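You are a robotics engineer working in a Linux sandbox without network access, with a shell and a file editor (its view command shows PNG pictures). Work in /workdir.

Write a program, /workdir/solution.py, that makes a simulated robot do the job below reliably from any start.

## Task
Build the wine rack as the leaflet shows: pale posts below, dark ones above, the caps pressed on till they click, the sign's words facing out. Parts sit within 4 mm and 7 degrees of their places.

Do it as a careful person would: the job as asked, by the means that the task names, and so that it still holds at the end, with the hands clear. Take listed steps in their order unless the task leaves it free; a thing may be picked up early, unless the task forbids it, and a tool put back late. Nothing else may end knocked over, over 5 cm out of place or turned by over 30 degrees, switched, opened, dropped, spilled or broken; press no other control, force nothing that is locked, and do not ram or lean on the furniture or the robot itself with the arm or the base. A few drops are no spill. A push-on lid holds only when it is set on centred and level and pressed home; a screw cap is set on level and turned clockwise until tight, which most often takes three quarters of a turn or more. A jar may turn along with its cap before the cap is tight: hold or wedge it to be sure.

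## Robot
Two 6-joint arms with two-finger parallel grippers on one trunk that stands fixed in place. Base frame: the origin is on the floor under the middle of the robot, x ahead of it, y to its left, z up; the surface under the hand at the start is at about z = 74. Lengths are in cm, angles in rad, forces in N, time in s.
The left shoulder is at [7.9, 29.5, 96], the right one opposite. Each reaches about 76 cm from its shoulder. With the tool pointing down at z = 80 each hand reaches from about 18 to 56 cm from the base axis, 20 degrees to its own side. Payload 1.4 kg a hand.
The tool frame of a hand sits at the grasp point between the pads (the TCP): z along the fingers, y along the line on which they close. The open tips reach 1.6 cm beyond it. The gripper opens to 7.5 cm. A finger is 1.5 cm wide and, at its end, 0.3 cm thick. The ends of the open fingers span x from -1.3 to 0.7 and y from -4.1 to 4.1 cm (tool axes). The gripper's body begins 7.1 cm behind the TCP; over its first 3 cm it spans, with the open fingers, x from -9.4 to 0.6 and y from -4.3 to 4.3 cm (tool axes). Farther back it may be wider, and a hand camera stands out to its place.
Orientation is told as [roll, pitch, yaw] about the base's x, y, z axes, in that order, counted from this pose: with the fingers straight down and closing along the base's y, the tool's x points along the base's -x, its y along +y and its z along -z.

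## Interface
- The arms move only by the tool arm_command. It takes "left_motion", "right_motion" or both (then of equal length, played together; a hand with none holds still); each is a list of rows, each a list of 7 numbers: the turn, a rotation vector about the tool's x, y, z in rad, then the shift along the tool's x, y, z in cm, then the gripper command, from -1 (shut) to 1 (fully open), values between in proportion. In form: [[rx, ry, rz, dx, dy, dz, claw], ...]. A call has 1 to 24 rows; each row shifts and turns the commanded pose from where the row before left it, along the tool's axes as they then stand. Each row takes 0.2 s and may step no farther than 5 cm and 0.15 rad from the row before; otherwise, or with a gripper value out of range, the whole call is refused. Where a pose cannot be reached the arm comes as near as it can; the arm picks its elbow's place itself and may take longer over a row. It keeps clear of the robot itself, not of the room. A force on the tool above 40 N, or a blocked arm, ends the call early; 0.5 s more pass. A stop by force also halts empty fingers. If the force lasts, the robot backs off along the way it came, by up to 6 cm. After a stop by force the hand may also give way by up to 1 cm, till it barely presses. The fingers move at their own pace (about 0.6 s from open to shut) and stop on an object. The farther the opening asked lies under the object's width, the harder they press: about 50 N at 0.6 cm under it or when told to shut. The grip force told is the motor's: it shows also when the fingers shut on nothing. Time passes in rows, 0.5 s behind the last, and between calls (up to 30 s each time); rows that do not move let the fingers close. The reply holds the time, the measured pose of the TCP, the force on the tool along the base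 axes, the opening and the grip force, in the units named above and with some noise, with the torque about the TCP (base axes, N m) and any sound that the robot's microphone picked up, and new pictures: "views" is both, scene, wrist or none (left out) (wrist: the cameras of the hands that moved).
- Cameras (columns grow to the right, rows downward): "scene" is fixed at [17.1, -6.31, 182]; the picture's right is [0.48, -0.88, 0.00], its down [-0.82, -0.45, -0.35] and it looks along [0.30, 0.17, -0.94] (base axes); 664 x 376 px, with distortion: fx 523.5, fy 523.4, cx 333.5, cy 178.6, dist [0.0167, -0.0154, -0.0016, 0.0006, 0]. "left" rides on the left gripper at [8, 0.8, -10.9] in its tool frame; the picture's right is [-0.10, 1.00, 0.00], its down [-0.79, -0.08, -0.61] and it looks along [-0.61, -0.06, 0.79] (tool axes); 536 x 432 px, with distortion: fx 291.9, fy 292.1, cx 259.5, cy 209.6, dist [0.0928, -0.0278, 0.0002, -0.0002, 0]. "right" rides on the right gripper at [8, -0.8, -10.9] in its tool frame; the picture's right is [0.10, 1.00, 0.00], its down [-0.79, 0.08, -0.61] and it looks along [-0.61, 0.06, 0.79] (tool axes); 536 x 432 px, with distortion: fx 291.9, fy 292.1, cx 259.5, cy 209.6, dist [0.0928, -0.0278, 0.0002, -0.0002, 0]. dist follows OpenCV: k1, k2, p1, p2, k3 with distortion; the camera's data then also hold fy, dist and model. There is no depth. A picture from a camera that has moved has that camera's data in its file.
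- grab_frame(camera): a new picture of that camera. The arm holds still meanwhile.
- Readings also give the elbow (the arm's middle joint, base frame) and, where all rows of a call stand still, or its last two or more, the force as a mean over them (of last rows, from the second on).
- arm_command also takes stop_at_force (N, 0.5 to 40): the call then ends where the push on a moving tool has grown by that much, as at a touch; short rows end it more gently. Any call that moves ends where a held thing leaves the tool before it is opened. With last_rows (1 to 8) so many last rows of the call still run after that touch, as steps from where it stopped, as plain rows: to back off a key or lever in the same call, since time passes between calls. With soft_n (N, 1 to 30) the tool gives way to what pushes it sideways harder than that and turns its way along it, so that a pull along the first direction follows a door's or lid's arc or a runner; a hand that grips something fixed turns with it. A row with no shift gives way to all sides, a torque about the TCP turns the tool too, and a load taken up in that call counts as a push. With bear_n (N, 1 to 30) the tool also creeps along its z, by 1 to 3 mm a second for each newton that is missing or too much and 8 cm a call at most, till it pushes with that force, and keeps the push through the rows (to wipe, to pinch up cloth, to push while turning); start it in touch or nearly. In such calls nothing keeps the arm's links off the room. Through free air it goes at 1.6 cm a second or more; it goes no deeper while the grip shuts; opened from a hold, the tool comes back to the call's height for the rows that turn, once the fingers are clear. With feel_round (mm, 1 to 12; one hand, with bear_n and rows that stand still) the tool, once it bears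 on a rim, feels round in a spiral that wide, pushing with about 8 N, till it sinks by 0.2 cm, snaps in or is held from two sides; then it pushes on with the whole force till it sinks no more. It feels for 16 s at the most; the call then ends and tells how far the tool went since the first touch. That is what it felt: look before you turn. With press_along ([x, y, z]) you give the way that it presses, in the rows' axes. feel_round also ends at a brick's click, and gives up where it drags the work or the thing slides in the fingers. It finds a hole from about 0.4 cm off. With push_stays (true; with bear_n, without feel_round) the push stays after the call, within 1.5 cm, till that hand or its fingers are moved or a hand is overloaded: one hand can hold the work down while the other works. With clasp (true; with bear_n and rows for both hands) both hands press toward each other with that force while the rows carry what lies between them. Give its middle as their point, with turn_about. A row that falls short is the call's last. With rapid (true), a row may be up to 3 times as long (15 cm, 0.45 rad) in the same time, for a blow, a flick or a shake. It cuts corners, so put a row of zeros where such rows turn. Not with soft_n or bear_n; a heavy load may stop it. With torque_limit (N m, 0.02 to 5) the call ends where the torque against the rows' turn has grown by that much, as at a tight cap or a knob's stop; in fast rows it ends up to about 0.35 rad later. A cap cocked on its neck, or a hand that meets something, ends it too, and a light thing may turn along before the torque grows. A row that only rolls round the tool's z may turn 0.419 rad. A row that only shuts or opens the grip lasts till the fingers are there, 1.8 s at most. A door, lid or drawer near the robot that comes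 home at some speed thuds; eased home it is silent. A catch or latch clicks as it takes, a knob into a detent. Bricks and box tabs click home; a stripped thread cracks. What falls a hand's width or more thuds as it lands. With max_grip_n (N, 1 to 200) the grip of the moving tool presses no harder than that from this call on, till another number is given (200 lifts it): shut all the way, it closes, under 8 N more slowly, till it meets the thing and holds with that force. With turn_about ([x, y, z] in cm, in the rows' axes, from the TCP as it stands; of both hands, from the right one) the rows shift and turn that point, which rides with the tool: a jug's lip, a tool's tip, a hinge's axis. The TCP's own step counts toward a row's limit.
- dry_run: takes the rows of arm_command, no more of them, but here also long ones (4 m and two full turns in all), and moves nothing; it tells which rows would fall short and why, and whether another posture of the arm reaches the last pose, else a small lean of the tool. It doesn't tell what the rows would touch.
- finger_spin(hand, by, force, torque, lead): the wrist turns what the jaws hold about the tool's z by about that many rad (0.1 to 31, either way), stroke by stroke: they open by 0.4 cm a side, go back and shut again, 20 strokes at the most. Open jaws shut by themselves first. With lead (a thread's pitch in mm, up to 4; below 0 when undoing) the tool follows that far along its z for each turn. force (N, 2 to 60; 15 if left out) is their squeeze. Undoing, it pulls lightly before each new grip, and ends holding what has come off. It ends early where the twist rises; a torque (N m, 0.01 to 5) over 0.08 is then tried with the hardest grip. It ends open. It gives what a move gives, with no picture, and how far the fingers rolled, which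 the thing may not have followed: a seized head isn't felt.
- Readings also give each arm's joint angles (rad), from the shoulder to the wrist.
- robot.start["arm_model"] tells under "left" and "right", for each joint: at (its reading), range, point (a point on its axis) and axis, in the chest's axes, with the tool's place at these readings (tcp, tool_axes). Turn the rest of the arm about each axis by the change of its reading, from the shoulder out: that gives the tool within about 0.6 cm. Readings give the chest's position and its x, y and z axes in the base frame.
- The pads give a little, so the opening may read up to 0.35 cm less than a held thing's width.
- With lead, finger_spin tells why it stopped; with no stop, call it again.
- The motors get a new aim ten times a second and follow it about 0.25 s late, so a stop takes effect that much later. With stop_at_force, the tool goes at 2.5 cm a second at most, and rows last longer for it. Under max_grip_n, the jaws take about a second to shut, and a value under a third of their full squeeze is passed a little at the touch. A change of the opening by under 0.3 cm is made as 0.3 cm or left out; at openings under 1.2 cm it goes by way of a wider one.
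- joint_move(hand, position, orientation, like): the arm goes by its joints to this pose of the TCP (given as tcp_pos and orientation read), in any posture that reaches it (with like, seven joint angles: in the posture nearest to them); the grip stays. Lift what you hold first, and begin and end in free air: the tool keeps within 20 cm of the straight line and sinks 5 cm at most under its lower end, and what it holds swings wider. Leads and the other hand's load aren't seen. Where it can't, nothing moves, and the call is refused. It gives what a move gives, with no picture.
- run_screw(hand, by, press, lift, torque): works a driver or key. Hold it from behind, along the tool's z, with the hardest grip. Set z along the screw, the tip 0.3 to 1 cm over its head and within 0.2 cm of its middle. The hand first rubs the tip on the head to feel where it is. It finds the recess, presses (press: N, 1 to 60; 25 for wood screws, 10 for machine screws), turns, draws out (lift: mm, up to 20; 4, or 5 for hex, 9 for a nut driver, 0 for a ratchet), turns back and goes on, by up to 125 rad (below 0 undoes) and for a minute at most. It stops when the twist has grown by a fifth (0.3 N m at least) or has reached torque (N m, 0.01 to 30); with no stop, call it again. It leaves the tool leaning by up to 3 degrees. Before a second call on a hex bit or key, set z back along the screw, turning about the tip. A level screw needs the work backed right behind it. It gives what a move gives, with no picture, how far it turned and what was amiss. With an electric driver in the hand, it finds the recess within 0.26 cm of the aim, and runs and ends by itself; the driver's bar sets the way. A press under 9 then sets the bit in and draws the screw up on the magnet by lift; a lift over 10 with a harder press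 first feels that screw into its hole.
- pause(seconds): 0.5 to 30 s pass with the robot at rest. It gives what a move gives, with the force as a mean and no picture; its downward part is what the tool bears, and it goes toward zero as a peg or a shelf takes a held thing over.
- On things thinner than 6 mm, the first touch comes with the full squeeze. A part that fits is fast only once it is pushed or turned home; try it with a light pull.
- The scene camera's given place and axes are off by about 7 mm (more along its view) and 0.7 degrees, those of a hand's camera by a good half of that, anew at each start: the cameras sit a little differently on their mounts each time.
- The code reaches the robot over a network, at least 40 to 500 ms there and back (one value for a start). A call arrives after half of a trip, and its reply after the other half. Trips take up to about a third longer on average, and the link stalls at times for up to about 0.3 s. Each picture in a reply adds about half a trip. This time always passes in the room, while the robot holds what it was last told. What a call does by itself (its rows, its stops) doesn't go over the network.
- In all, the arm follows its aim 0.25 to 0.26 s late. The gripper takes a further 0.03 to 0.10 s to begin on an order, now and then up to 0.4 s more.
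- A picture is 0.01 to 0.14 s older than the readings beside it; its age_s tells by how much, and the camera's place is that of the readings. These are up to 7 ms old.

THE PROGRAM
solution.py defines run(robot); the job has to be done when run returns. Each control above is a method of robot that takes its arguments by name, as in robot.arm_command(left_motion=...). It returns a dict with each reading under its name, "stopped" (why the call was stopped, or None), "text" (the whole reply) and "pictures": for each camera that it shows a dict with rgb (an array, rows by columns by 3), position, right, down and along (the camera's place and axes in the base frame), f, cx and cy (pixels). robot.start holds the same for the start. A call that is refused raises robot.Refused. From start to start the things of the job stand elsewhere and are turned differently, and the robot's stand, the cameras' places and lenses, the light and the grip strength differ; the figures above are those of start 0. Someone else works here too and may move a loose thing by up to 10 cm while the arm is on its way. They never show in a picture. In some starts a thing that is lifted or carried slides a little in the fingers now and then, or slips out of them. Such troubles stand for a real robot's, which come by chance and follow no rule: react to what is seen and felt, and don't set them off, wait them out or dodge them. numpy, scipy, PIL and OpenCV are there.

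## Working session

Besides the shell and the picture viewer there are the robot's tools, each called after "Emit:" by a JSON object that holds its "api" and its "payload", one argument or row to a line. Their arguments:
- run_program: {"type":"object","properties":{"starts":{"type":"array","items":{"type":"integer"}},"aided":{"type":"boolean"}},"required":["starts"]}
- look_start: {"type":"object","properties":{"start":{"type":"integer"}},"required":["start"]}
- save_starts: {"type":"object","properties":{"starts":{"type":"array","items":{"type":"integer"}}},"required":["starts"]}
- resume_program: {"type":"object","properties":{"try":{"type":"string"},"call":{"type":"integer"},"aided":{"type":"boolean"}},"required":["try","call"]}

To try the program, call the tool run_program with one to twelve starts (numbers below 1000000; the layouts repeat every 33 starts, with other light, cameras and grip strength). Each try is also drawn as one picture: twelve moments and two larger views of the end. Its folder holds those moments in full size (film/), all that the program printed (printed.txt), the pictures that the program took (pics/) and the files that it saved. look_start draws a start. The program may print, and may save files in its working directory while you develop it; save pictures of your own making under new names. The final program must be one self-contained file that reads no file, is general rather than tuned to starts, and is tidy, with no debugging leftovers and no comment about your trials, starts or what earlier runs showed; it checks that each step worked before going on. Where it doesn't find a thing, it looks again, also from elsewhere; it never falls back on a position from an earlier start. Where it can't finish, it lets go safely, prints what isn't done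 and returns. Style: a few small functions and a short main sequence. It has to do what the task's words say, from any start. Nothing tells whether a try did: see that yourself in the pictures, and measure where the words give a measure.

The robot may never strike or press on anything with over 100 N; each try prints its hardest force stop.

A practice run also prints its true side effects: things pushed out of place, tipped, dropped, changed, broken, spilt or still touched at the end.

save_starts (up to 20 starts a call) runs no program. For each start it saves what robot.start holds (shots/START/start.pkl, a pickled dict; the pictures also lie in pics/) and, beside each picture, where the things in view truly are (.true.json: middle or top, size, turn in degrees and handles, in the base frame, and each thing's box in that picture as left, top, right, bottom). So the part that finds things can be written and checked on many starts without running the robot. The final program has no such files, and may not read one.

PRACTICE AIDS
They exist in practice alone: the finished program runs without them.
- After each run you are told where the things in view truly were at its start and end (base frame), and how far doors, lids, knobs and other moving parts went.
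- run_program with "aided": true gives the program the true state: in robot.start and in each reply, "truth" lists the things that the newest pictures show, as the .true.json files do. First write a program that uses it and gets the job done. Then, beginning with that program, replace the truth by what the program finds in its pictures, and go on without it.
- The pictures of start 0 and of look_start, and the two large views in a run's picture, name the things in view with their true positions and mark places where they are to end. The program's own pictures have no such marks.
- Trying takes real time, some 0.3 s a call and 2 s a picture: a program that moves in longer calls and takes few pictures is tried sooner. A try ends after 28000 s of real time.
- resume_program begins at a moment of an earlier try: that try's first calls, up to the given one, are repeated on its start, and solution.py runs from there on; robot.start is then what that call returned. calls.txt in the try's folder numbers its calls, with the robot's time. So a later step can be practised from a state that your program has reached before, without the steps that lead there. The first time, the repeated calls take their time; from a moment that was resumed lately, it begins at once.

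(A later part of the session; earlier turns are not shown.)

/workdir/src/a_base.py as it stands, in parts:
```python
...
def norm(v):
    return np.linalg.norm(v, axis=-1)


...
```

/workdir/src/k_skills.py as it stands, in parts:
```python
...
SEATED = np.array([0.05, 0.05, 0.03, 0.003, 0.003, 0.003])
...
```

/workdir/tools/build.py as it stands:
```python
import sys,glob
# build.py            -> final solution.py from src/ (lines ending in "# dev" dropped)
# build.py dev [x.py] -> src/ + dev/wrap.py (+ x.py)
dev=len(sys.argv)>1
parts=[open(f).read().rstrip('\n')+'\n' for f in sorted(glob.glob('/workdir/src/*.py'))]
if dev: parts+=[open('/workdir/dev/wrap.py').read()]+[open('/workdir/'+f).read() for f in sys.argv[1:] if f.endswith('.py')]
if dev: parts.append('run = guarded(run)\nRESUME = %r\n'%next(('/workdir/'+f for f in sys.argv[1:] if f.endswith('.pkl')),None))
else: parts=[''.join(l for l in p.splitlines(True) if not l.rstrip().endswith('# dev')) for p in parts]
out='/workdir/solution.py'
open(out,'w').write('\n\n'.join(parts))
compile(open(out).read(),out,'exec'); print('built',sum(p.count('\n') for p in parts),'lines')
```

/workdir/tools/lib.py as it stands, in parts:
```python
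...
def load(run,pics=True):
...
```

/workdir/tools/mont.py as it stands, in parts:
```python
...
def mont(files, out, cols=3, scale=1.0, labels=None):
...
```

Emit:
{"api": "run_program", "payload": {
  "starts": [88,89,91,92],
  "aided": true
}}

```text
start 88: the program ran to its end; ended at 1151 s after 546 calls; force stops 0; side effects: none; picture: runs/032_start88/film.png
truly, at the start (base frame, cm): rack base middle [45.3, 1.3, 77.0], turned 176.0 degrees; scalloped rail middle [25.0, 13.5, 75.4], turned -92.0 degrees; scalloped rail middle [33.1, 36.7, 75.4], turned -99.0 degrees; scalloped rail middle [40.2, 37.5, 75.4], turned -90.0 degrees; scalloped rail middle [46.6, 31.8, 75.4], turned -91.0 degrees; scalloped rail middle [50.8, 34.9, 75.4], turned -90.0 degrees; scalloped rail middle [58.6, 31.3, 75.4], turned 93.0 degrees; dark post middle [55.0, -21.7, 80.6], turned -90.0 degrees; dark post middle [55.0, -26.9, 80.6], turned -90.0 degrees; dark post middle [55.0, -32.1, 80.6], turned -90.0 degrees; dark post middle [55.0, -37.3, 80.6], turned -90.0 degrees; pale post middle [49.0, -21.7, 80.6], turned -90.0 degrees; pale post middle [49.0, -26.9, 80.6], turned -90.0 degrees; pale post middle [49.0, -32.1, 80.6], turned -90.0 degrees; pale post middle [49.0, -37.3, 80.6], turned -90.0 degrees; slate sign middle [31.2, -23.3, 76.5], turned -93.0 degrees
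truly, at the end (base frame, cm): rack base middle [38.6, -2.8, 77.0], turned -172.0 degrees; scalloped rail middle [39.7, -10.0, 87.4], turned -172.0 degrees; scalloped rail middle [38.0, 1.8, 77.2], turned -172.0 degrees; scalloped rail middle [39.7, -10.1, 77.2], turned 8.0 degrees; scalloped rail middle [38.0, 1.7, 87.4], turned -172.0 degrees; scalloped rail middle [37.9, 1.8, 97.6], turned -171.0 degrees; scalloped rail middle [39.7, -10.0, 97.6], turned 8.0 degrees; dark post middle [25.9, -12.1, 94.6], turned 179.0 degrees; dark post middle [24.1, -0.3, 94.6], turned -41.0 degrees; dark post middle [53.6, -8.0, 94.6], turned -142.0 degrees; dark post middle [51.8, 3.8, 94.6], turned -100.0 degrees; pale post middle [51.8, 3.8, 84.4], turned 18.0 degrees; pale post middle [53.5, -8.0, 84.4], turned -22.0 degrees; pale post middle [25.8, -12.1, 84.4], turned 19.0 degrees; slate sign middle [37.3, 5.6, 77.9], turned -171.0 degrees; brass cap middle [24.1, -0.3, 100.2], turned -113.0 degrees
The rack is built.

start 89: the program ran to its end; ended at 1254 s after 536 calls; force stops 0; side effects: none; picture: runs/032_start89/film.png
truly, at the start (base frame, cm): rack base middle [51.6, 2.5, 77.0], turned 78.0 degrees; scalloped rail middle [30.8, 43.3, 75.4], turned 91.0 degrees; scalloped rail middle [36.3, 37.6, 75.4], turned -88.0 degrees; scalloped rail middle [42.7, 38.7, 75.4], turned -85.0 degrees; scalloped rail middle [49.4, 39.0, 75.4], turned -89.0 degrees; scalloped rail middle [55.5, 39.8, 75.4], turned -95.0 degrees; scalloped rail middle [61.3, 39.8, 75.4], turned -89.0 degrees; dark post middle [60.8, -22.3, 80.6], turned -78.0 degrees; dark post middle [61.9, -27.4, 80.6], turned -78.0 degrees; dark post middle [62.9, -32.5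, 80.6], turned -78.0 degrees; dark post middle [64.0, -37.6, 80.6], turned -78.0 degrees; pale post middle [54.9, -23.6, 80.6], turned -78.0 degrees; pale post middle [56.0, -28.7, 80.6], turned -78.0 degrees; pale post middle [57.1, -33.8, 80.6], turned -78.0 degrees; pale post middle [58.1, -38.8, 80.6], turned -78.0 degrees; slate sign middle [34.2, -32.2, 76.5], turned -81.0 degrees
truly, at the end (base frame, cm): rack base middle [35.1, 3.1, 77.0], turned 92.0 degrees; scalloped rail middle [39.7, 3.2, 77.2], turned -88.0 degrees; scalloped rail middle [27.8, 2.8, 77.2], turned 92.0 degrees; scalloped rail middle [39.8, 3.2, 87.4], turned -88.0 degrees; scalloped rail middle [27.8, 2.9, 87.4], turned -88.0 degrees; scalloped rail middle [39.8, 3.3, 97.6], turned 92.0 degrees; scalloped rail middle [27.8, 2.9, 97.6], turned 92.0 degrees; dark post middle [39.4, 17.3, 94.6], turned 35.0 degrees; dark post middle [27.3, 16.9, 94.6], turned 74.0 degrees; dark post middle [40.3, -10.7, 94.6], turned 74.0 degrees; dark post middle [28.3, -11.1, 94.6], turned 32.0 degrees; pale post middle [39.4, 17.2, 84.4], turned 36.0 degrees; pale post middle [27.3, 16.8, 84.4], turned 96.0 degrees; pale post middle [40.3, -10.7, 84.4], turned -64.0 degrees; pale post middle [28.3, -11.1, 84.4], turned 34.0 degrees; slate sign middle [43.7, 3.3, 77.9], turned 92.0 degrees
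The rack is built.

start 91: the program ran to its end; ended at 1012 s after 482 calls; force stops 0; side effects: none; picture: runs/032_start91/film.png
truly, at the start (base frame, cm): rack base middle [39.3, 6.9, 77.0], turned -90.0 degrees; scalloped rail middle [21.1, 18.0, 75.4], turned 101.0 degrees; scalloped rail middle [29.4, 42.0, 75.4], turned -87.0 degrees; scalloped rail middle [35.9, 44.0, 75.4], turned -93.0 degrees; scalloped rail middle [41.9, 41.5, 75.4], turned -88.0 degrees; scalloped rail middle [48.1, 40.5, 75.4], turned -90.0 degrees; scalloped rail middle [54.7, 27.5, 75.4], turned -91.0 degrees; dark post middle [47.8, -14.2, 80.6], turned -90.0 degrees; dark post middle [47.7, -19.4, 80.6], turned -90.0 degrees; dark post middle [47.7, -24.6, 80.6], turned -90.0 degrees; dark post middle [47.7, -29.8, 80.6], turned -90.0 degrees; pale post middle [41.8, -14.2, 80.6], turned -90.0 degrees; pale post middle [41.7, -19.4, 80.6], turned -90.0 degrees; pale post middle [41.7, -24.6, 80.6], turned -90.0 degrees; pale post middle [41.7, -29.8, 80.6], turned -90.0 degrees; slate sign middle [23.0, -27.1, 76.5], turned -100.0 degrees
truly, at the end (base frame, cm): rack base middle [39.3, 6.9, 77.0], turned -90.0 degrees; scalloped rail middle [46.6, 7.0, 77.2], turned 90.0 degrees; scalloped rail middle [34.6, 7.0, 77.2], turned 90.0 degrees; scalloped rail middle [46.7, 7.0, 87.4], turned 90.0 degrees; scalloped rail middle [34.7, 7.0, 87.4], turned 90.0 degrees; scalloped rail middle [46.6, 7.0, 97.6], turned 90.0 degrees; scalloped rail middle [34.7, 6.9, 97.6], turned -90.0 degrees; dark post middle [34.7, -7.0, 94.6], turned 142.0 degrees; dark post middle [46.8, -7.0, 94.6], turned -159.0 degrees; dark post middle [34.6, 21.0, 94.6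], turned -99.0 degrees; dark post middle [46.6, 21.0, 94.6], turned -96.0 degrees; pale post middle [46.6, 21.0, 84.4], turned 61.0 degrees; pale post middle [34.6, 20.9, 84.4], turned 41.0 degrees; pale post middle [46.7, -7.0, 84.4], turned -39.0 degrees; pale post middle [34.7, -7.0, 84.4], turned -59.0 degrees; slate sign middle [30.7, 7.0, 77.9], turned -90.0 degrees
The rack is built.

start 92: the program ran to its end; ended at 1231 s after 555 calls; force stops 0; side effects: none; picture: runs/032_start92/film.png
truly, at the start (base frame, cm): rack base middle [48.5, 3.8, 77.0], turned -88.0 degrees; scalloped rail middle [34.7, 28.2, 75.4], turned 90.0 degrees; scalloped rail middle [39.6, 37.5, 75.4], turned -90.0 degrees; scalloped rail middle [43.6, 39.0, 75.4], turned -90.0 degrees; scalloped rail middle [49.4, 47.1, 75.4], turned 90.0 degrees; scalloped rail middle [55.3, 38.7, 75.4], turned -88.0 degrees; scalloped rail middle [64.4, 26.6, 75.4], turned 92.0 degrees; dark post middle [60.0, -21.7, 80.6], turned -90.0 degrees; dark post middle [60.0, -26.9, 80.6], turned -90.0 degrees; dark post middle [60.0, -32.1, 80.6], turned -90.0 degrees; dark post middle [60.0, -37.3, 80.6], turned -90.0 degrees; pale post middle [54.0, -21.7, 80.6], turned -90.0 degrees; pale post middle [54.0, -26.9, 80.6], turned -90.0 degrees; pale post middle [54.0, -32.1, 80.6], turned -90.0 degrees; pale post middle [54.0, -37.3, 80.6], turned -90.0 degrees; slate sign middle [35.7, -32.3, 76.5], turned -98.0 degrees
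truly, at the end (base frame, cm): rack base middle [39.0, 3.1, 77.0], turned -101.0 degrees; scalloped rail middle [46.3, 1.8, 77.2], turned -100.0 degrees; scalloped rail middle [34.4, 4.0, 77.2], turned 80.0 degrees; scalloped rail middle [46.3, 1.8, 87.4], turned 80.0 degrees; scalloped rail middle [34.5, 4.0, 87.4], turned -101.0 degrees; scalloped rail middle [46.3, 1.8, 97.6], turned 80.0 degrees; scalloped rail middle [34.5, 4.0, 97.6], turned 80.0 degrees; dark post middle [48.8, 15.6, 94.6], turned 8.0 degrees; dark post middle [37.1, 17.7, 94.6], turned 5.0 degrees; dark post middle [43.8, -12.0, 94.6], turned -72.0 degrees; dark post middle [31.9, -9.8, 94.6], turned -131.0 degrees; pale post middle [48.8, 15.6, 84.4], turned 28.0 degrees; pale post middle [37.1, 17.8, 84.4], turned 48.0 degrees; pale post middle [43.7, -12.0, 84.4], turned 88.0 degrees; pale post middle [31.9, -9.8, 84.4], turned 27.0 degrees; slate sign middle [30.6, 4.7, 77.9], turned -100.0 degrees
The rack is built.
```

```bash
cd /workdir; cat > tools/sum.sh <<'E'
#!/bin/bash
for d in runs/$1_*; do echo "== $d probes $(grep -c PROBE $d/mylog.txt) seated $(grep -c SEATED $d/mylog.txt) clicks $(grep -c 'click grip' $d/mylog.txt)"; grep -E "TROUBLE|CRASH|SEEK|SALVAGE|NUDGE|ASIDE|LOOKED|GONE|EXAMINED|DROP" $d/mylog.txt | grep -vF "LOOKED [('s', 0, 0)]" | sed -E 's/ +/ /g; s/\[ /[/g' | cut -c1-${2:-120}; done
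E
chmod +x tools/sum.sh; tools/sum.sh 032
```

```text
== runs/032_start88 probes 19 seated 19 clicks 4
[244 519s] SEEK rail [67. 65.] [9.15 0.05 0. 0. 0. 0. ]
[357 763s] SEEK base [311. 196.] [-0.05 -0.16 -0.02 0. -0. 0. ]
== runs/032_start89 probes 22 seated 19 clicks 4
[391 924s] SEEK rail [100. 79.] [-10.03 -0.03 0. -0. 0. 0. ]
[393 929s] SEEK rail [123. 121.] [8.08 -0.01 -0.01 0. -0. -0. ]
== runs/032_start91 probes 22 seated 19 clicks 4
[370 773s] SEEK rail [137. 131.] [7.8 -0. 0. -0. 0. 0. ]
== runs/032_start92 probes 19 seated 19 clicks 4
[382 817s] SALVAGE rail left 2.20 7 7.37 False 12 
```

Emit:
{"api": "run_program", "payload": {
  "starts": [93,95,96,98],
  "aided": true
}}

```text
start 93: the program ran to its end; ended at 1253 s after 522 calls; force stops 0; side effects: none; picture: runs/033_start93/film.png
truly, at the start (base frame, cm): rack base middle [43.8, 6.0, 77.0], turned 161.0 degrees; scalloped rail middle [28.5, 44.6, 75.4], turned -93.0 degrees; scalloped rail middle [34.4, 44.4, 75.4], turned -93.0 degrees; scalloped rail middle [39.6, 42.2, 75.4], turned -92.0 degrees; scalloped rail middle [46.9, 40.0, 75.4], turned -91.0 degrees; scalloped rail middle [51.9, 38.4, 75.4], turned -90.0 degrees; scalloped rail middle [59.4, 38.6, 75.4], turned -90.0 degrees; dark post middle [52.5, -14.1, 80.6], turned -89.0 degrees; dark post middle [52.5, -19.3, 80.6], turned -89.0 degrees; dark post middle [52.6, -24.5, 80.6], turned -89.0 degrees; dark post middle [52.7, -29.7, 80.6], turned -89.0 degrees; pale post middle [46.5, -14.2, 80.6], turned -89.0 degrees; pale post middle [46.5, -19.4, 80.6], turned -89.0 degrees; pale post middle [46.6, -24.6, 80.6], turned -89.0 degrees; pale post middle [46.7, -29.8, 80.6], turned -89.0 degrees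; slate sign middle [32.4, -20.4, 76.5], turned -100.0 degrees
truly, at the end (base frame, cm): rack base middle [37.5, 2.8, 77.0], turned -174.0 degrees; scalloped rail middle [37.0, 7.4, 77.2], turned -174.0 degrees; scalloped rail middle [38.2, -4.5, 77.2], turned -174.0 degrees; scalloped rail middle [37.0, 7.4, 87.4], turned -174.0 degrees; scalloped rail middle [38.2, -4.5, 87.4], turned -174.0 degrees; scalloped rail middle [37.0, 7.4, 97.6], turned -174.0 degrees; scalloped rail middle [38.2, -4.5, 97.6], turned -175.0 degrees; dark post middle [24.3, -5.8, 94.6], turned 36.0 degrees; dark post middle [23.1, 5.9, 94.6], turned -43.0 degrees; dark post middle [52.2, -3.1, 94.6], turned -143.0 degrees; dark post middle [51.0, 8.8, 94.6], turned -103.0 degrees; pale post middle [51.0, 8.8, 84.4], turned 18.0 degrees; pale post middle [24.3, -5.9, 84.4], turned 157.0 degrees; pale post middle [23.1, 6.0, 84.4], turned -24.0 degrees; pale post middle [52.2, -3.1, 84.4], turned -144.0 degrees; slate sign middle [36.6, 11.2, 77.9], turned -175.0 degrees
The rack is built.

start 95: the program ran to its end; ended at 1134 s after 516 calls; force stops 0; side effects: none; picture: runs/033_start95/film.png
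truly, at the start (base frame, cm): rack base middle [40.8, 9.3, 77.0], turned -26.0 degrees; scalloped rail middle [30.2, 44.7, 75.4], turned -91.0 degrees; scalloped rail middle [34.6, 42.5, 75.4], turned -90.0 degrees; scalloped rail middle [41.1, 45.5, 75.4], turned 85.0 degrees; scalloped rail middle [45.8, 42.5, 75.4], turned -90.0 degrees; scalloped rail middle [50.9, 45.2, 75.4], turned -88.0 degrees; scalloped rail middle [58.9, 43.2, 75.4], turned -80.0 degrees; dark post middle [55.0, -16.7, 80.6], turned -90.0 degrees; dark post middle [55.0, -21.9, 80.6], turned -90.0 degrees; dark post middle [55.0, -27.1, 80.6], turned -90.0 degrees; dark post middle [55.0, -32.3, 80.6], turned -90.0 degrees; pale post middle [49.0, -16.7, 80.6], turned -90.0 degrees; pale post middle [49.0, -21.9, 80.6], turned -90.0 degrees; pale post middle [49.0, -27.1, 80.6], turned -90.0 degrees; pale post middle [49.0, -32.3, 80.6], turned -90.0 degrees; slate sign middle [29.6, -15.5, 76.5], turned -113.0 degrees
truly, at the end (base frame, cm): rack base middle [40.8, 9.3, 77.0], turned -26.0 degrees; scalloped rail middle [44.1, 15.8, 77.2], turned 154.0 degrees; scalloped rail middle [38.8, 5.1, 77.2], turned 154.0 degrees; scalloped rail middle [44.1, 15.8, 87.4], turned -27.0 degrees; scalloped rail middle [38.7, 5.1, 87.4], turned 153.0 degrees; scalloped rail middle [44.2, 15.8, 97.6], turned 154.0 degrees; scalloped rail middle [38.7, 5.1, 97.6], turned 154.0 degrees; dark post middle [56.7, 9.6, 94.6], turned -116.0 degrees; dark post middle [51.2, -1.1, 94.6], turned 5.0 degrees; dark post middle [31.6, 22.1, 94.6], turned 43.0 degrees; dark post middle [26.2, 11.4, 94.6], turned -34.0 degrees; pale post middle [56.6, 9.6, 84.4], turned -116.0 degrees; pale post middle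 [51.3, -1.1, 84.4], turned 43.0 degrees; pale post middle [31.6, 22.1, 84.4], turned 64.0 degrees; pale post middle [26.2, 11.4, 84.4], turned 44.0 degrees; slate sign middle [37.0, 1.6, 77.9], turned -26.0 degrees
The rack is built.

start 96: the program ran to its end; ended at 1350 s after 574 calls; force stops 0; side effects: none; picture: runs/033_start96/film.png
truly, at the start (base frame, cm): rack base middle [42.8, -2.4, 77.0], turned -176.0 degrees; scalloped rail middle [28.0, 31.5, 75.4], turned -99.0 degrees; scalloped rail middle [34.6, 32.5, 75.4], turned -90.0 degrees; scalloped rail middle [40.3, 27.7, 75.4], turned 84.0 degrees; scalloped rail middle [45.8, 32.5, 75.4], turned -90.0 degrees; scalloped rail middle [50.5, 34.2, 75.4], turned -87.0 degrees; scalloped rail middle [59.0, 30.7, 75.4], turned -90.0 degrees; dark post middle [55.0, -26.7, 80.6], turned -90.0 degrees; dark post middle [55.0, -31.9, 80.6], turned -90.0 degrees; dark post middle [55.0, -37.1, 80.6], turned -90.0 degrees; dark post middle [55.0, -42.3, 80.6], turned -90.0 degrees; pale post middle [49.0, -26.7, 80.6], turned -90.0 degrees; pale post middle [49.0, -31.9, 80.6], turned -90.0 degrees; pale post middle [49.0, -37.1, 80.6], turned -90.0 degrees; pale post middle [49.0, -42.3, 80.6], turned -90.0 degrees; slate sign middle [30.5, -34.6, 76.5], turned -92.0 degrees
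truly, at the end (base frame, cm): rack base middle [42.8, -2.4, 77.0], turned -176.0 degrees; scalloped rail middle [42.5, 2.3, 77.2], turned -176.0 degrees; scalloped rail middle [43.2, -9.7, 77.2], turned -176.0 degrees; scalloped rail middle [42.5, 2.2, 87.4], turned -176.0 degrees; scalloped rail middle [43.3, -9.7, 87.4], turned -176.0 degrees; scalloped rail middle [42.5, 2.3, 97.6], turned -176.0 degrees; scalloped rail middle [43.3, -9.7, 97.6], turned -176.0 degrees; dark post middle [29.4, -10.6, 94.6], turned 175.0 degrees; dark post middle [57.3, -8.8, 94.6], turned -107.0 degrees; dark post middle [56.5, 3.3, 94.6], turned -106.0 degrees; pale post middle [56.5, 3.2, 84.4], turned 12.0 degrees; pale post middle [57.3, -8.8, 84.4], turned -7.0 degrees; pale post middle [29.3, -10.6, 84.4], turned -147.0 degrees; slate sign middle [42.2, 6.2, 77.9], turned -176.0 degrees; brass cap middle [56.5, 3.3, 100.2], turned 142.0 degrees; brass cap middle [57.3, -8.8, 100.2], turned -81.0 degrees
The rack is built.

start 98: the program ran to its end; ended at 1065 s after 512 calls; force stops 0; side effects: none; picture: runs/033_start98/film.png
truly, at the start (base frame, cm): rack base middle [32.2, 12.2, 77.0], turned -100.0 degrees; scalloped rail middle [25.3, 47.9, 75.4], turned -89.0 degrees; scalloped rail middle [31.1, 48.7, 75.4], turned -91.0 degrees; scalloped rail middle [36.3, 51.2, 75.4], turned 92.0 degrees; scalloped rail middle [40.8, 47.5, 75.4], turned -90.0 degrees; scalloped rail middle [46.0, 48.3, 75.4], turned -89.0 degrees; scalloped rail middle [57.3, 45.0, 75.4], turned 94.0 degrees; dark post middle [47.1, -11.2, 80.6], turned -81.0 degrees; dark post middle [47.9, -16.4, 80.6], turned -81.0 degrees; dark post middle [48.7,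 -21.5, 80.6], turned -81.0 degrees; dark post middle [49.5, -26.7, 80.6], turned -81.0 degrees; pale post middle [41.2, -12.2, 80.6], turned -81.0 degrees; pale post middle [42.0, -17.3, 80.6], turned -81.0 degrees; pale post middle [42.8, -22.4, 80.6], turned -81.0 degrees; pale post middle [43.6, -27.6, 80.6], turned -81.0 degrees; slate sign middle [24.0, -11.5, 76.5], turned -86.0 degrees
truly, at the end (base frame, cm): rack base middle [37.6, 11.8, 77.0], turned -76.0 degrees; scalloped rail middle [44.7, 13.7, 77.2], turned 104.0 degrees; scalloped rail middle [33.1, 10.8, 77.2], turned 104.0 degrees; scalloped rail middle [44.7, 13.6, 87.4], turned -76.0 degrees; scalloped rail middle [33.0, 10.8, 87.4], turned 104.0 degrees; scalloped rail middle [44.7, 13.6, 97.6], turned 104.0 degrees; scalloped rail middle [33.1, 10.8, 97.6], turned -76.0 degrees; dark post middle [41.3, 27.1, 94.6], turned -157.0 degrees; dark post middle [29.8, 24.3, 94.6], turned 22.0 degrees; dark post middle [48.0, 0.0, 94.6], turned 43.0 degrees; dark post middle [36.5, -2.8, 94.6], turned -18.0 degrees; pale post middle [41.3, 27.2, 84.4], turned 82.0 degrees; pale post middle [29.7, 24.3, 84.4], turned 63.0 degrees; pale post middle [48.1, 0.0, 84.4], turned 41.0 degrees; pale post middle [36.4, -2.8, 84.4], turned -38.0 degrees; slate sign middle [29.2, 9.9, 77.9], turned -76.0 degrees
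The rack is built.
```

```bash
cd /workdir; tools/sum.sh 033; python3 tools/build.py; cp solution.py final_034.py; cp -r src src_034; grep -nE "log\(|# dev|print\(|RESUME|truth|open\(" solution.py; grep -n "#" solution.py | cut -c1-170 | grep -v -- "-----"
```

```text
== runs/033_start93 probes 19 seated 19 clicks 4
[75 194s] SEEK rail [244. 206.] [-8.4 0. 0. 0. 0. 0. ]
[75 194s] TROUBLE the rail is held otherwise than was thought 
== runs/033_start95 probes 20 seated 19 clicks 4
[383 834s] TROUBLE the cap is not where it was 
[403 895s] EXAMINED cap 0.83 [25.21 -33.41 75.09] x [-1. 0.01 -0.02] z [-0.02 -0.05 1. ]
[512 1127s] LOOKED [('s', np.int64(2), np.int64(1))]
== runs/033_start96 probes 19 seated 19 clicks 4
[29 88s] EXAMINED cap 0.85 [61.12 -38.6 75.17] x [-0.22 0.98 -0.02] z [-0.04 0.01 1. ]
[212 504s] TROUBLE stopped in row 4 (left hand): the held thing left the tool; the commanded pose is now the measured on
[227 539s] EXAMINED rail 0.95 [40.15 27.02 75.44] x [0.19 0.98 0. ] z [-0.02 0. 1. ]
[235 564s] TROUBLE stopped in row 7 (left hand): the held thing left the tool; the commanded pose is now the measured on
[250 601s] EXAMINED rail 0.81 [42.21 24.62 75.18] x [0.04 1. 0.01] z [-1. 0.04 -0.01]
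[250 601s] SALVAGE rail left 1.50 27 6.82 True 53 tight
[528 1238s] TROUBLE stopped in row 4 (right hand): the held thing left the tool; the commanded pose is now the measured 
[543 1276s] EXAMINED cap 0.90 [47.41 -16.84 75.06] x [0.98 0.19 0.01] z [-0.01 -0.01 1. ]
== runs/033_start98 probes 19 seated 19 clicks 4
[29 78s] EXAMINED cap 0.94 [67.21 -22.39 75.03] x [0.51 -0.86 -0.02] z [0.01 -0.02 1. ]
built 2345 lines
406:# A colour is log(red/green), log(blue/green) and log(green), against the table's. For each surface:
440:    r, g, b = cv2.split(cv2.log(cv2.GaussianBlur(rgb.astype(np.float32), (0, 0), 0.8) + 2))
818:def footprint(points, T, half, margin=0.0):
838:        plan -= (plan + 1) * footprint(PLAN, part.world(), LOOKS[part.kind][2:], 0.5)
843:        inner, near, far = (footprint(cells, flat(0, 0, 0, yaw), half, margin) for margin in (0, 0.6, 1.4))
852:        score[footprint(PLAN, T, 2 * np.array(half)) > 0] = -1
884:        possible &= (z < TABLE + 6) | (footprint(plan, base.T, LOOKS["base"][2:], 3) > 0)
952:                score += facing * np.log(marks.clip(0.4, 2.5)).sum()
1310:             if part.kind in ("mat", "stand") and footprint(T[:2, 3], part.T, LOOKS[part.kind][2:]) > 0]
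2368:        print("Stopped:", trouble)
2371:    print("Not done: " + ", ".join(empty) if empty else "The rack is built.")
23:MISHAPS = (Trouble, ValueError, IndexError, cv2.error)  # the others come of a picture or a plan that holds nothing usable
101:BOARD, RIM, RAIL, POST, CAP, MAT = 1.8, 2.8, 2.8, 7.4, 2.3, 0.8  # heights
102:DOWEL = 4.2  # a dowel's free length
103:ROWS, SPAN, SLOT = (-4.65, 7.35), 14.0, -8.55  # the dowels and the sign's slot on the base
104:BACKDROP = 200  # flat things are drawn behind all that stands on them
105:SCALLOP, LANDS = 8.4, (-4.2, 4.2)  # from scallop to scallop; where a rail has its full height between them
161:        self.facing = np.array([(np.ptp(p[:, 2]) == 0) * (1 if p[0, 2] else -1) for p in points])  # of flat pieces: up or down
201:        self.under = []  # the parts that are set on it
202:        self.fallen = False  # whether it lies otherwise than it stands
203:        self.pushed_from = []  # the places from which it has been pushed along the table
218:# What is unknown of an arm: joint offsets, their drift with posture, sag under gravity, its stand.
222:STIFFNESS = np.array([80, 80, 80, 11, 11, 10]) * 100.0  # N cm for each rad that a joint trails its command
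223:FRICTION = np.radians([0.3, 0.62, 0.62, 0.48, 0.47, 0.42])  # how far a joint trails before it moves
225:FINGER = np.array([(1.6, -0.7, 0.3), (-5.2, -8.2, 2.35), (-7.2, -9.4, 2.7)])  # z, the back edge's x, thickness
406:# A colour is log(red/green), log(blue/green) and log(green), against the table's. For each surface:
407:# its paint, mean and spread, and how the first number goes with the third and the second with the first.
516:        if paint == BLACK:  # the sign's words count as black, the trunk doesn't
563:        for base in (part for part in parts if part.kind == "base"):  # the slot hides the sign's foot
617:RESTING = np.array([1, 1, 0.03, 0.002, 0.002, 0.05])  # doubt about a part on the table, for 1 cm
618:SLIDING = np.array([0.8, 0.03, 0.6, 0.015, 0.1, 0.015])  # how far a held part may slide, in the tool's axes
619:MODEL_DOUBT = np.diag([0.015] * 3 + [0.001] * 3) ** 2  # what one picture cannot tell of a part
812:# For each kind: its paint, the heights at which that shows, its half length and half width.
858:        "pale post": [(0, QUARTER, 0)], "dark post": [(0, QUARTER, 0)]}  # the turns by which a kind can come to lie
1264:# Where the left and the right hand look from: x, y, z, yaw and lean in degrees.
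1407:BACK = 4.5  # from how far back the fingers come in
1409:ROLLS = (0, 8, -8, 16, -16, 24, -24, 32, -32)  # by so many degrees a rail turns itself square in the closing fingers
1462:FALLEN = {  # more ways to hold parts that have fallen over
1606:IN_HAND = np.array([0.25, 0.02, 0.25, 0.006, 0.04, 0.006])  # doubt about a held part, in the tool's axes
1661:        # the slot has no lead-in: one corner goes first, and then along the slot to its end
2171:PATIENCE = 8  # so many troubles are borne in one step
```

Emit:
{"api": "run_program", "payload": {
  "starts": [100,101,102,103],
  "aided": false
}}

```text
start 100: the program ran to its end; ended at 1227 s after 570 calls; force stops 0; side effects: none; picture: runs/034_start100/film.png
truly, at the start (base frame, cm): rack base middle [46.9, 11.7, 77.0], turned -78.0 degrees; scalloped rail middle [28.1, 52.0, 75.4], turned -82.0 degrees; scalloped rail middle [35.7, 48.5, 75.4], turned -91.0 degrees; scalloped rail middle [40.5, 48.8, 75.4], turned -90.0 degrees; scalloped rail middle [45.5, 47.5, 75.4], turned -90.0 degrees; scalloped rail middle [50.0, 47.5, 75.4], turned -88.0 degrees; scalloped rail middle [64.5, 51.9, 75.4], turned -129.0 degrees; dark post middle [64.5, -16.8, 80.6], turned -108.0 degrees; dark post middle [62.8, -21.7, 80.6], turned -108.0 degrees; dark post middle [61.2, -26.6, 80.6], turned -108.0 degrees; dark post middle [59.5, -31.6, 80.6], turned -108.0 degrees; pale post middle [58.8, -14.9, 80.6], turned -108.0 degrees; pale post middle [57.1, -19.8, 80.6], turned -108.0 degrees; pale post middle [55.5, -24.7, 80.6], turned -108.0 degrees; pale post middle [53.8, -29.7, 80.6], turned -108.0 degrees; slate sign middle [37.4, -23.8, 76.5], turned -68.0 degrees
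truly, at the end (base frame, cm): rack base middle [37.3, 6.4, 77.0], turned -66.0 degrees; scalloped rail middle [44.0, 9.3, 77.2], turned 114.0 degrees; scalloped rail middle [33.0, 4.5, 77.2], turned 114.0 degrees; scalloped rail middle [44.0, 9.3, 87.4], turned 114.0 degrees; scalloped rail middle [33.0, 4.6, 87.4], turned 114.0 degrees; scalloped rail middle [44.0, 9.3, 97.6], turned 114.0 degrees; scalloped rail middle [33.0, 4.5, 97.6], turned 114.0 degrees; dark post middle [38.6, -8.3, 94.6], turned -35.0 degrees; dark post middle [27.4, 17.3, 94.6], turned -97.0 degrees; dark post middle [49.6, -3.5, 94.6], turned -74.0 degrees; dark post middle [38.4, 22.1, 94.6], turned -73.0 degrees; pale post middle [38.4, 22.1, 84.4], turned -35.0 degrees; pale post middle [49.6, -3.5, 84.4], turned -115.0 degrees; pale post middle [27.4, 17.4, 84.4], turned 65.0 degrees; pale post middle [38.6, -8.3, 84.4], turned 24.0 degrees; slate sign middle [29.5, 3.0, 77.9], turned -66.0 degrees
The rack is built.

start 101: the program ran to its end; ended at 1687 s after 661 calls; force stops 0; side effects: none; picture: runs/034_start101/film.png
truly, at the start (base frame, cm): rack base middle [41.7, 11.8, 77.0], turned 85.0 degrees; scalloped rail middle [23.9, 32.3, 75.4], turned 83.0 degrees; scalloped rail middle [30.1, 47.0, 75.4], turned -88.0 degrees; scalloped rail middle [36.2, 50.1, 75.4], turned -91.0 degrees; scalloped rail middle [41.5, 47.2, 75.4], turned -90.0 degrees; scalloped rail middle [46.4, 47.5, 75.4], turned -90.0 degrees; scalloped rail middle [51.1, 48.1, 75.4], turned -91.0 degrees; dark post middle [50.0, -11.7, 80.6], turned -90.0 degrees; dark post middle [50.0, -16.9, 80.6], turned -90.0 degrees; dark post middle [50.0, -22.1, 80.6],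 turned -90.0 degrees; dark post middle [50.0, -27.3, 80.6], turned -90.0 degrees; pale post middle [44.0, -11.7, 80.6], turned -90.0 degrees; pale post middle [44.0, -16.9, 80.6], turned -90.0 degrees; pale post middle [44.0, -22.1, 80.6], turned -90.0 degrees; pale post middle [44.0, -27.3, 80.6], turned -90.0 degrees; slate sign middle [28.7, -12.0, 76.5], turned -73.0 degrees
truly, at the end (base frame, cm): rack base middle [38.5, 12.0, 77.0], turned 97.0 degrees; scalloped rail middle [43.1, 12.6, 77.2], turned 97.0 degrees; scalloped rail middle [31.1, 11.0, 77.2], turned 97.0 degrees; scalloped rail middle [43.1, 12.6, 87.4], turned 97.0 degrees; scalloped rail middle [31.1, 11.0, 87.4], turned 97.0 degrees; scalloped rail middle [43.1, 12.6, 97.6], turned 97.0 degrees; scalloped rail middle [31.1, 11.1, 97.6], turned 97.0 degrees; dark post middle [41.3, 26.5, 94.6], turned -34.0 degrees; dark post middle [29.3, 25.0, 94.6], turned 26.0 degrees; dark post middle [44.9, -1.3, 94.6], turned 6.0 degrees; dark post middle [32.9, -2.8, 94.6], turned 106.0 degrees; pale post middle [41.3, 26.5, 84.4], turned 67.0 degrees; pale post middle [29.4, 25.0, 84.4], turned 46.0 degrees; pale post middle [33.0, -2.8, 84.4], turned -176.0 degrees; pale post middle [44.9, -1.3, 84.4], turned 26.0 degrees; slate sign middle [47.0, 13.1, 77.9], turned 98.0 degrees
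The rack is built.

start 102: the program ran to its end; ended at 1156 s after 547 calls; force stops 0; side effects: none; picture: runs/034_start102/film.png
truly, at the start (base frame, cm): rack base middle [48.6, 2.6, 77.0], turned 172.0 degrees; scalloped rail middle [33.0, 32.5, 75.4], turned -97.0 degrees; scalloped rail middle [40.1, 34.3, 75.4], turned -90.0 degrees; scalloped rail middle [45.9, 34.9, 75.4], turned -91.0 degrees; scalloped rail middle [50.6, 38.9, 75.4], turned -92.0 degrees; scalloped rail middle [56.4, 36.4, 75.4], turned -91.0 degrees; scalloped rail middle [63.8, 46.4, 75.4], turned -102.0 degrees; dark post middle [58.4, -19.3, 80.6], turned -92.0 degrees; dark post middle [58.2, -24.5, 80.6], turned -92.0 degrees; dark post middle [58.1, -29.7, 80.6], turned -92.0 degrees; dark post middle [57.9, -34.9, 80.6], turned -92.0 degrees; pale post middle [52.4, -19.1, 80.6], turned -92.0 degrees; pale post middle [52.2, -24.3, 80.6], turned -92.0 degrees; pale post middle [52.1, -29.5, 80.6], turned -92.0 degrees; pale post middle [51.9, -34.7, 80.6], turned -92.0 degrees; slate sign middle [36.7, -21.9, 76.5], turned -79.0 degrees
truly, at the end (base frame, cm): rack base middle [44.0, 0.7, 77.0], turned 172.0 degrees; scalloped rail middle [44.7, 5.3, 77.2], turned 171.0 degrees; scalloped rail middle [43.0, -6.5, 77.2], turned 172.0 degrees; scalloped rail middle [44.8, 5.3, 87.4], turned -8.0 degrees; scalloped rail middle [43.0, -6.5, 87.4], turned 172.0 degrees; scalloped rail middle [44.8, 5.3, 97.6], turned 172.0 degrees; scalloped rail middle [43.0, -6.6, 97.6], turned 172.0 degrees; dark post middle [29.1, -4.5, 94.6], turned 18.0 degrees; dark post middle [30.9, 7.3, 94.6], turned -60.0 degrees; dark post middle [56.8, -8.5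, 94.6], turned -100.0 degrees; dark post middle [58.6, 3.3, 94.6], turned -119.0 degrees; pale post middle [29.1, -4.5, 84.4], turned 36.0 degrees; pale post middle [30.9, 7.3, 84.4], turned -41.0 degrees; pale post middle [56.8, -8.6, 84.4], turned 178.0 degrees; pale post middle [58.6, 3.3, 84.4], turned -122.0 degrees; slate sign middle [45.3, 9.2, 77.9], turned 172.0 degrees
The rack is built.

start 103: the program ran to its end; ended at 1198 s after 584 calls; force stops 0; side effects: none; picture: runs/034_start103/film.png
truly, at the start (base frame, cm): rack base middle [35.3, 12.7, 77.0], turned -90.0 degrees; scalloped rail middle [23.0, 47.6, 75.4], turned -94.0 degrees; scalloped rail middle [29.7, 47.3, 75.4], turned -86.0 degrees; scalloped rail middle [35.6, 46.9, 75.4], turned -87.0 degrees; scalloped rail middle [40.9, 46.9, 75.4], turned -90.0 degrees; scalloped rail middle [47.7, 47.7, 75.4], turned -89.0 degrees; scalloped rail middle [54.8, 46.2, 75.4], turned -93.0 degrees; dark post middle [48.1, -14.8, 80.6], turned -79.0 degrees; dark post middle [49.1, -19.9, 80.6], turned -79.0 degrees; dark post middle [50.1, -25.0, 80.6], turned -79.0 degrees; dark post middle [51.1, -30.1, 80.6], turned -79.0 degrees; pale post middle [42.2, -15.9, 80.6], turned -79.0 degrees; pale post middle [43.2, -21.0, 80.6], turned -79.0 degrees; pale post middle [44.2, -26.1, 80.6], turned -79.0 degrees; pale post middle [45.2, -31.2, 80.6], turned -79.0 degrees; slate sign middle [23.2, -13.3, 76.5], turned -72.0 degrees
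truly, at the end (base frame, cm): rack base middle [33.8, 6.5, 77.0], turned -79.0 degrees; scalloped rail middle [41.0, 7.9, 77.2], turned 101.0 degrees; scalloped rail middle [29.2, 5.6, 77.2], turned 101.0 degrees; scalloped rail middle [41.0, 7.9, 87.4], turned 101.0 degrees; scalloped rail middle [29.2, 5.6, 87.4], turned 101.0 degrees; scalloped rail middle [41.1, 7.9, 97.6], turned 101.0 degrees; scalloped rail middle [29.2, 5.6, 97.6], turned 101.0 degrees; dark post middle [38.3, 21.6, 94.6], turned -157.0 degrees; dark post middle [43.8, -5.8, 94.6], turned -139.0 degrees; dark post middle [32.0, -8.1, 94.6], turned -38.0 degrees; dark post middle [26.5, 19.4, 94.6], turned 43.0 degrees; pale post middle [38.3, 21.6, 84.4], turned -99.0 degrees; pale post middle [26.5, 19.4, 84.4], turned 81.0 degrees; pale post middle [32.0, -8.1, 84.4], turned 122.0 degrees; pale post middle [43.7, -5.8, 84.4], turned 82.0 degrees; brass cap middle [43.8, -5.8, 100.2], turned -146.0 degrees
The rack is built.
```

```bash
cd /workdir; ls runs/034_start103 runs/034_start103/film; ls runs/034_start103/pics | wc -l; ls runs/034_start103/pics | tail -12; tail -5 runs/034_start103/calls.txt; cat tools/mont.py
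```

```text
runs/034_start103:
calls.txt
film
film.png
pics
printed.txt
solution.py

runs/034_start103/film:
00_0s.png
01_47s.png
02_109s.png
03_154s.png
04_216s.png
05_301s.png
06_375s.png
07_519s.png
08_717s.png
09_886s.png
10_1038s.png
11_1198s.png
352
624_left.json
624_left.png
624_right.json
624_right.png
629_left.json
629_left.png
629_right.json
629_right.png
634_left.json
634_left.png
636_right.json
636_right.png
580 1190.0 s arm_command
581 1190.8 s arm_command
582 1192.2 s arm_command
583 1195.0 s arm_command
584 1198.0 s arm_command
import sys, cv2, numpy as np
def mont(files, out, cols=3, scale=1.0, labels=None):
    ims=[cv2.imread(f) if isinstance(f,str) else f for f in files]
    ims=[cv2.resize(i,None,fx=scale,fy=scale,interpolation=cv2.INTER_CUBIC if scale>1 else cv2.INTER_AREA) for i in ims]
    h=max(i.shape[0] for i in ims); w=max(i.shape[1] for i in ims)
    rows=(len(ims)+cols-1)//cols
    M=np.zeros((rows*h,cols*w,3),np.uint8)
    for k,i in enumerate(ims):
        r,c=divmod(k,cols); M[r*h:r*h+i.shape[0],c*w:c*w+i.shape[1]]=i
        lab=labels[k] if labels else (files[k][-32:] if isinstance(files[k],str) else str(k))
        cv2.putText(M,lab,(c*w+3,r*h+14),cv2.FONT_HERSHEY_SIMPLEX,0.45,(0,255,255),1)
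    cv2.imwrite(out,M)
if __name__=='__main__':
    mont(sys.argv[4:],sys.argv[1],int(sys.argv[2]),float(sys.argv[3]))
```

```bash
cd /workdir; cat > tools/ends.py <<'E'
# ends.py runs... : last film frame and the last two wrist pictures (turned upright) of each try
import sys,glob,cv2,numpy as np; sys.path.insert(0,'/workdir/tools')
from mont import mont
ims=[];labs=[]
for r in sys.argv[1:]:
    d=f'/workdir/runs/{r}/'
    f=cv2.imread(sorted(glob.glob(d+'film/*.png'))[-1]); h,w=f.shape[:2]
    ims.append(cv2.resize(f[:,int(w*.3):],(432,340))); labs.append(r)
    for p in sorted(glob.glob(d+'pics/*.png'),key=lambda s:int(s.split('/')[-1].split('_')[0]))[-2:]:
        ims.append(cv2.resize(np.clip(cv2.imread(p)[::-1,::-1]*1.25,0,255).astype(np.uint8),(432,340))); labs.append(p.split('/')[-1])
mont(ims,'/workdir/view/a.png',3,1,labs)
E
python3 tools/ends.py 034_start100 034_start101 034_start102 034_start103
```

```text
(no output)
```

View /workdir/view/a.png

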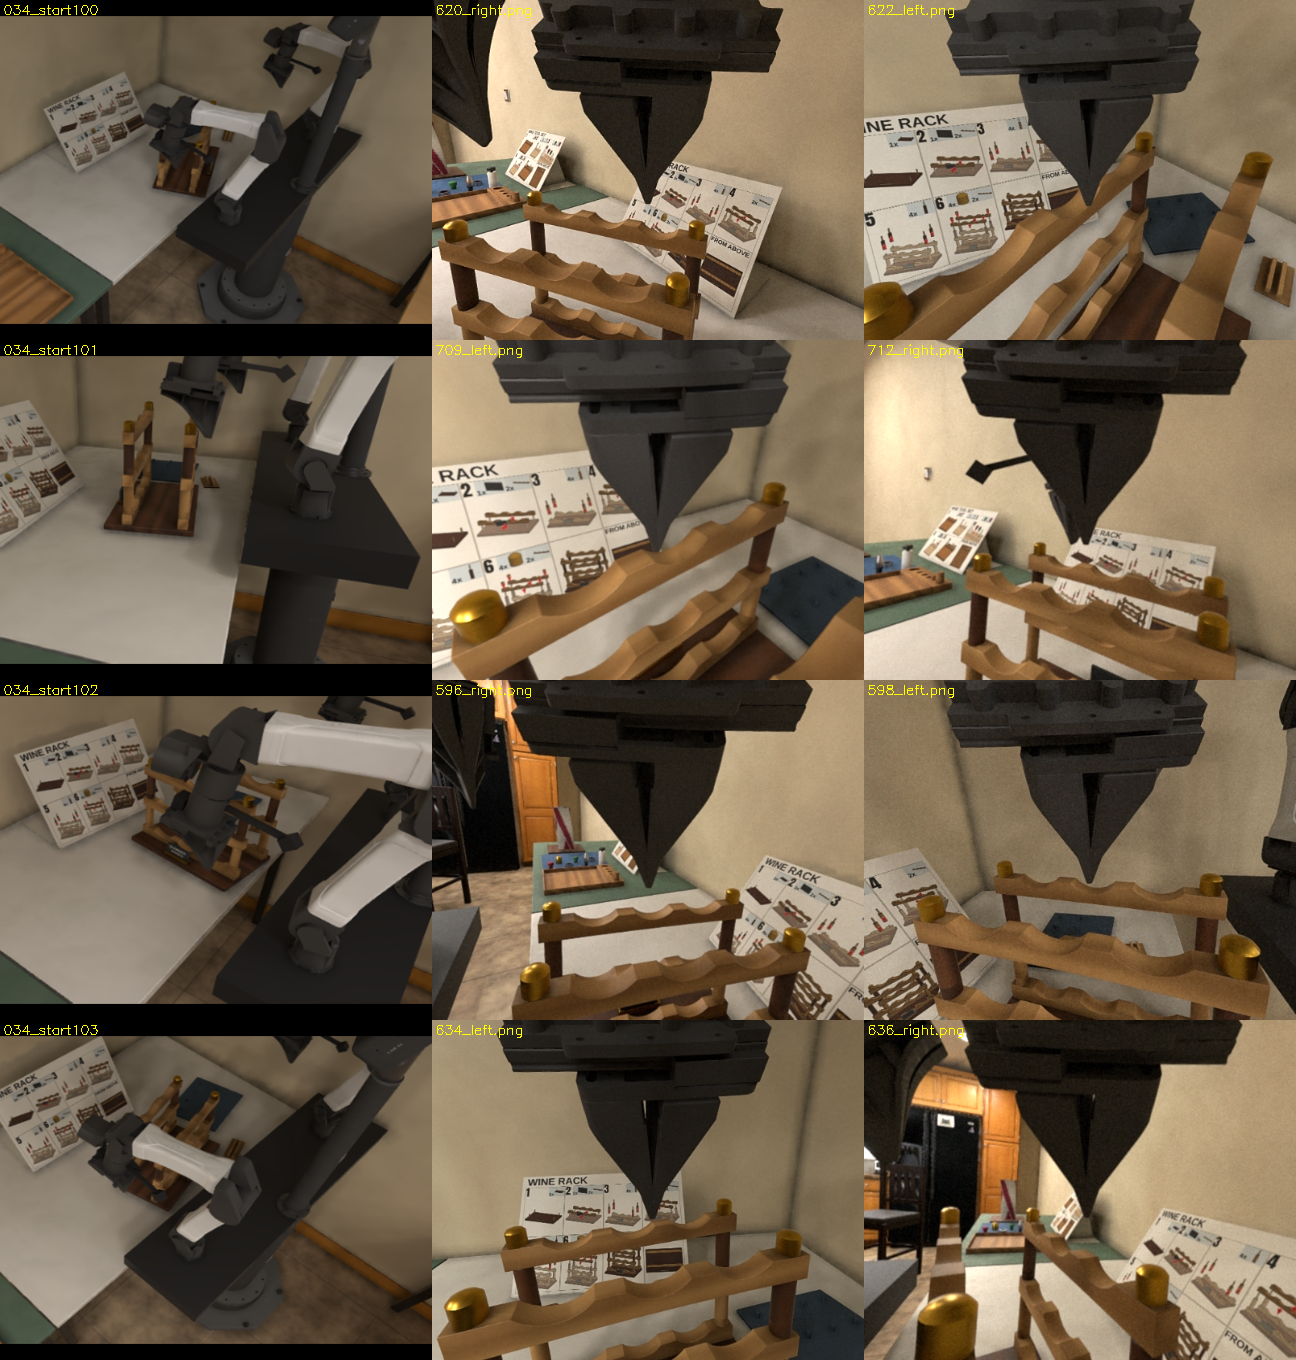

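```bash
cd /workdir; cat > tools/signs.py <<'E'
# signs.py run x y yaw : latest pictures that face the slot of a base at this pose
import sys,glob,cv2,json,numpy as np; sys.path.insert(0,'/workdir/tools')
from mont import mont
ims=[];labs=[]
for a in sys.argv[1:]:
    r,x,y,yaw=a.split(':'); yaw=np.radians(float(yaw)); out=np.array([np.sin(yaw),-np.cos(yaw),0]); P=np.array([float(x),float(y),78.3])+8.55*out; C=[]
    for f in glob.glob(f'/workdir/runs/{r}/pics/*.json'):
        j=json.load(open(f)); d=P-j['position']; z=d@j['along']
        if z<5 or 'scene' in f: continue
        u,v=j['cx']+j['f']*(d@j['right'])/z,j['cy']+j['f']*(d@j['down'])/z
        if 30<u<506 and 20<v<(400 if abs(u-260)>150 else 200): C.append((int(f.split('/')[-1].split('_')[0]),-(d@out)/np.linalg.norm(d),f,u,v,z))
    C=sorted(c for c in C if c[1]>0.15) or sorted(C); 
    for n,face,f,u,v,z in [C[i] for i in np.linspace(0,len(C)-1,8).astype(int)][-6:]:
        R=int(9*292/z); im=cv2.copyMakeBorder(cv2.imread(f[:-5]+'.png'),R,R,R,R,0)[int(v):int(v)+2*R,int(u):int(u)+2*R]
        ims.append(cv2.resize(np.clip(im[::-1,::-1]*1.5,0,255).astype(np.uint8),(220,220),interpolation=cv2.INTER_CUBIC)); labs.append(f'{r[-3:]} {n} {face:.2f}')
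mont(ims,'/workdir/view/a.png',6,1,labs)
E
python3 tools/signs.py 034_start103:33.8:6.5:-79
```

```text
(no output)
```

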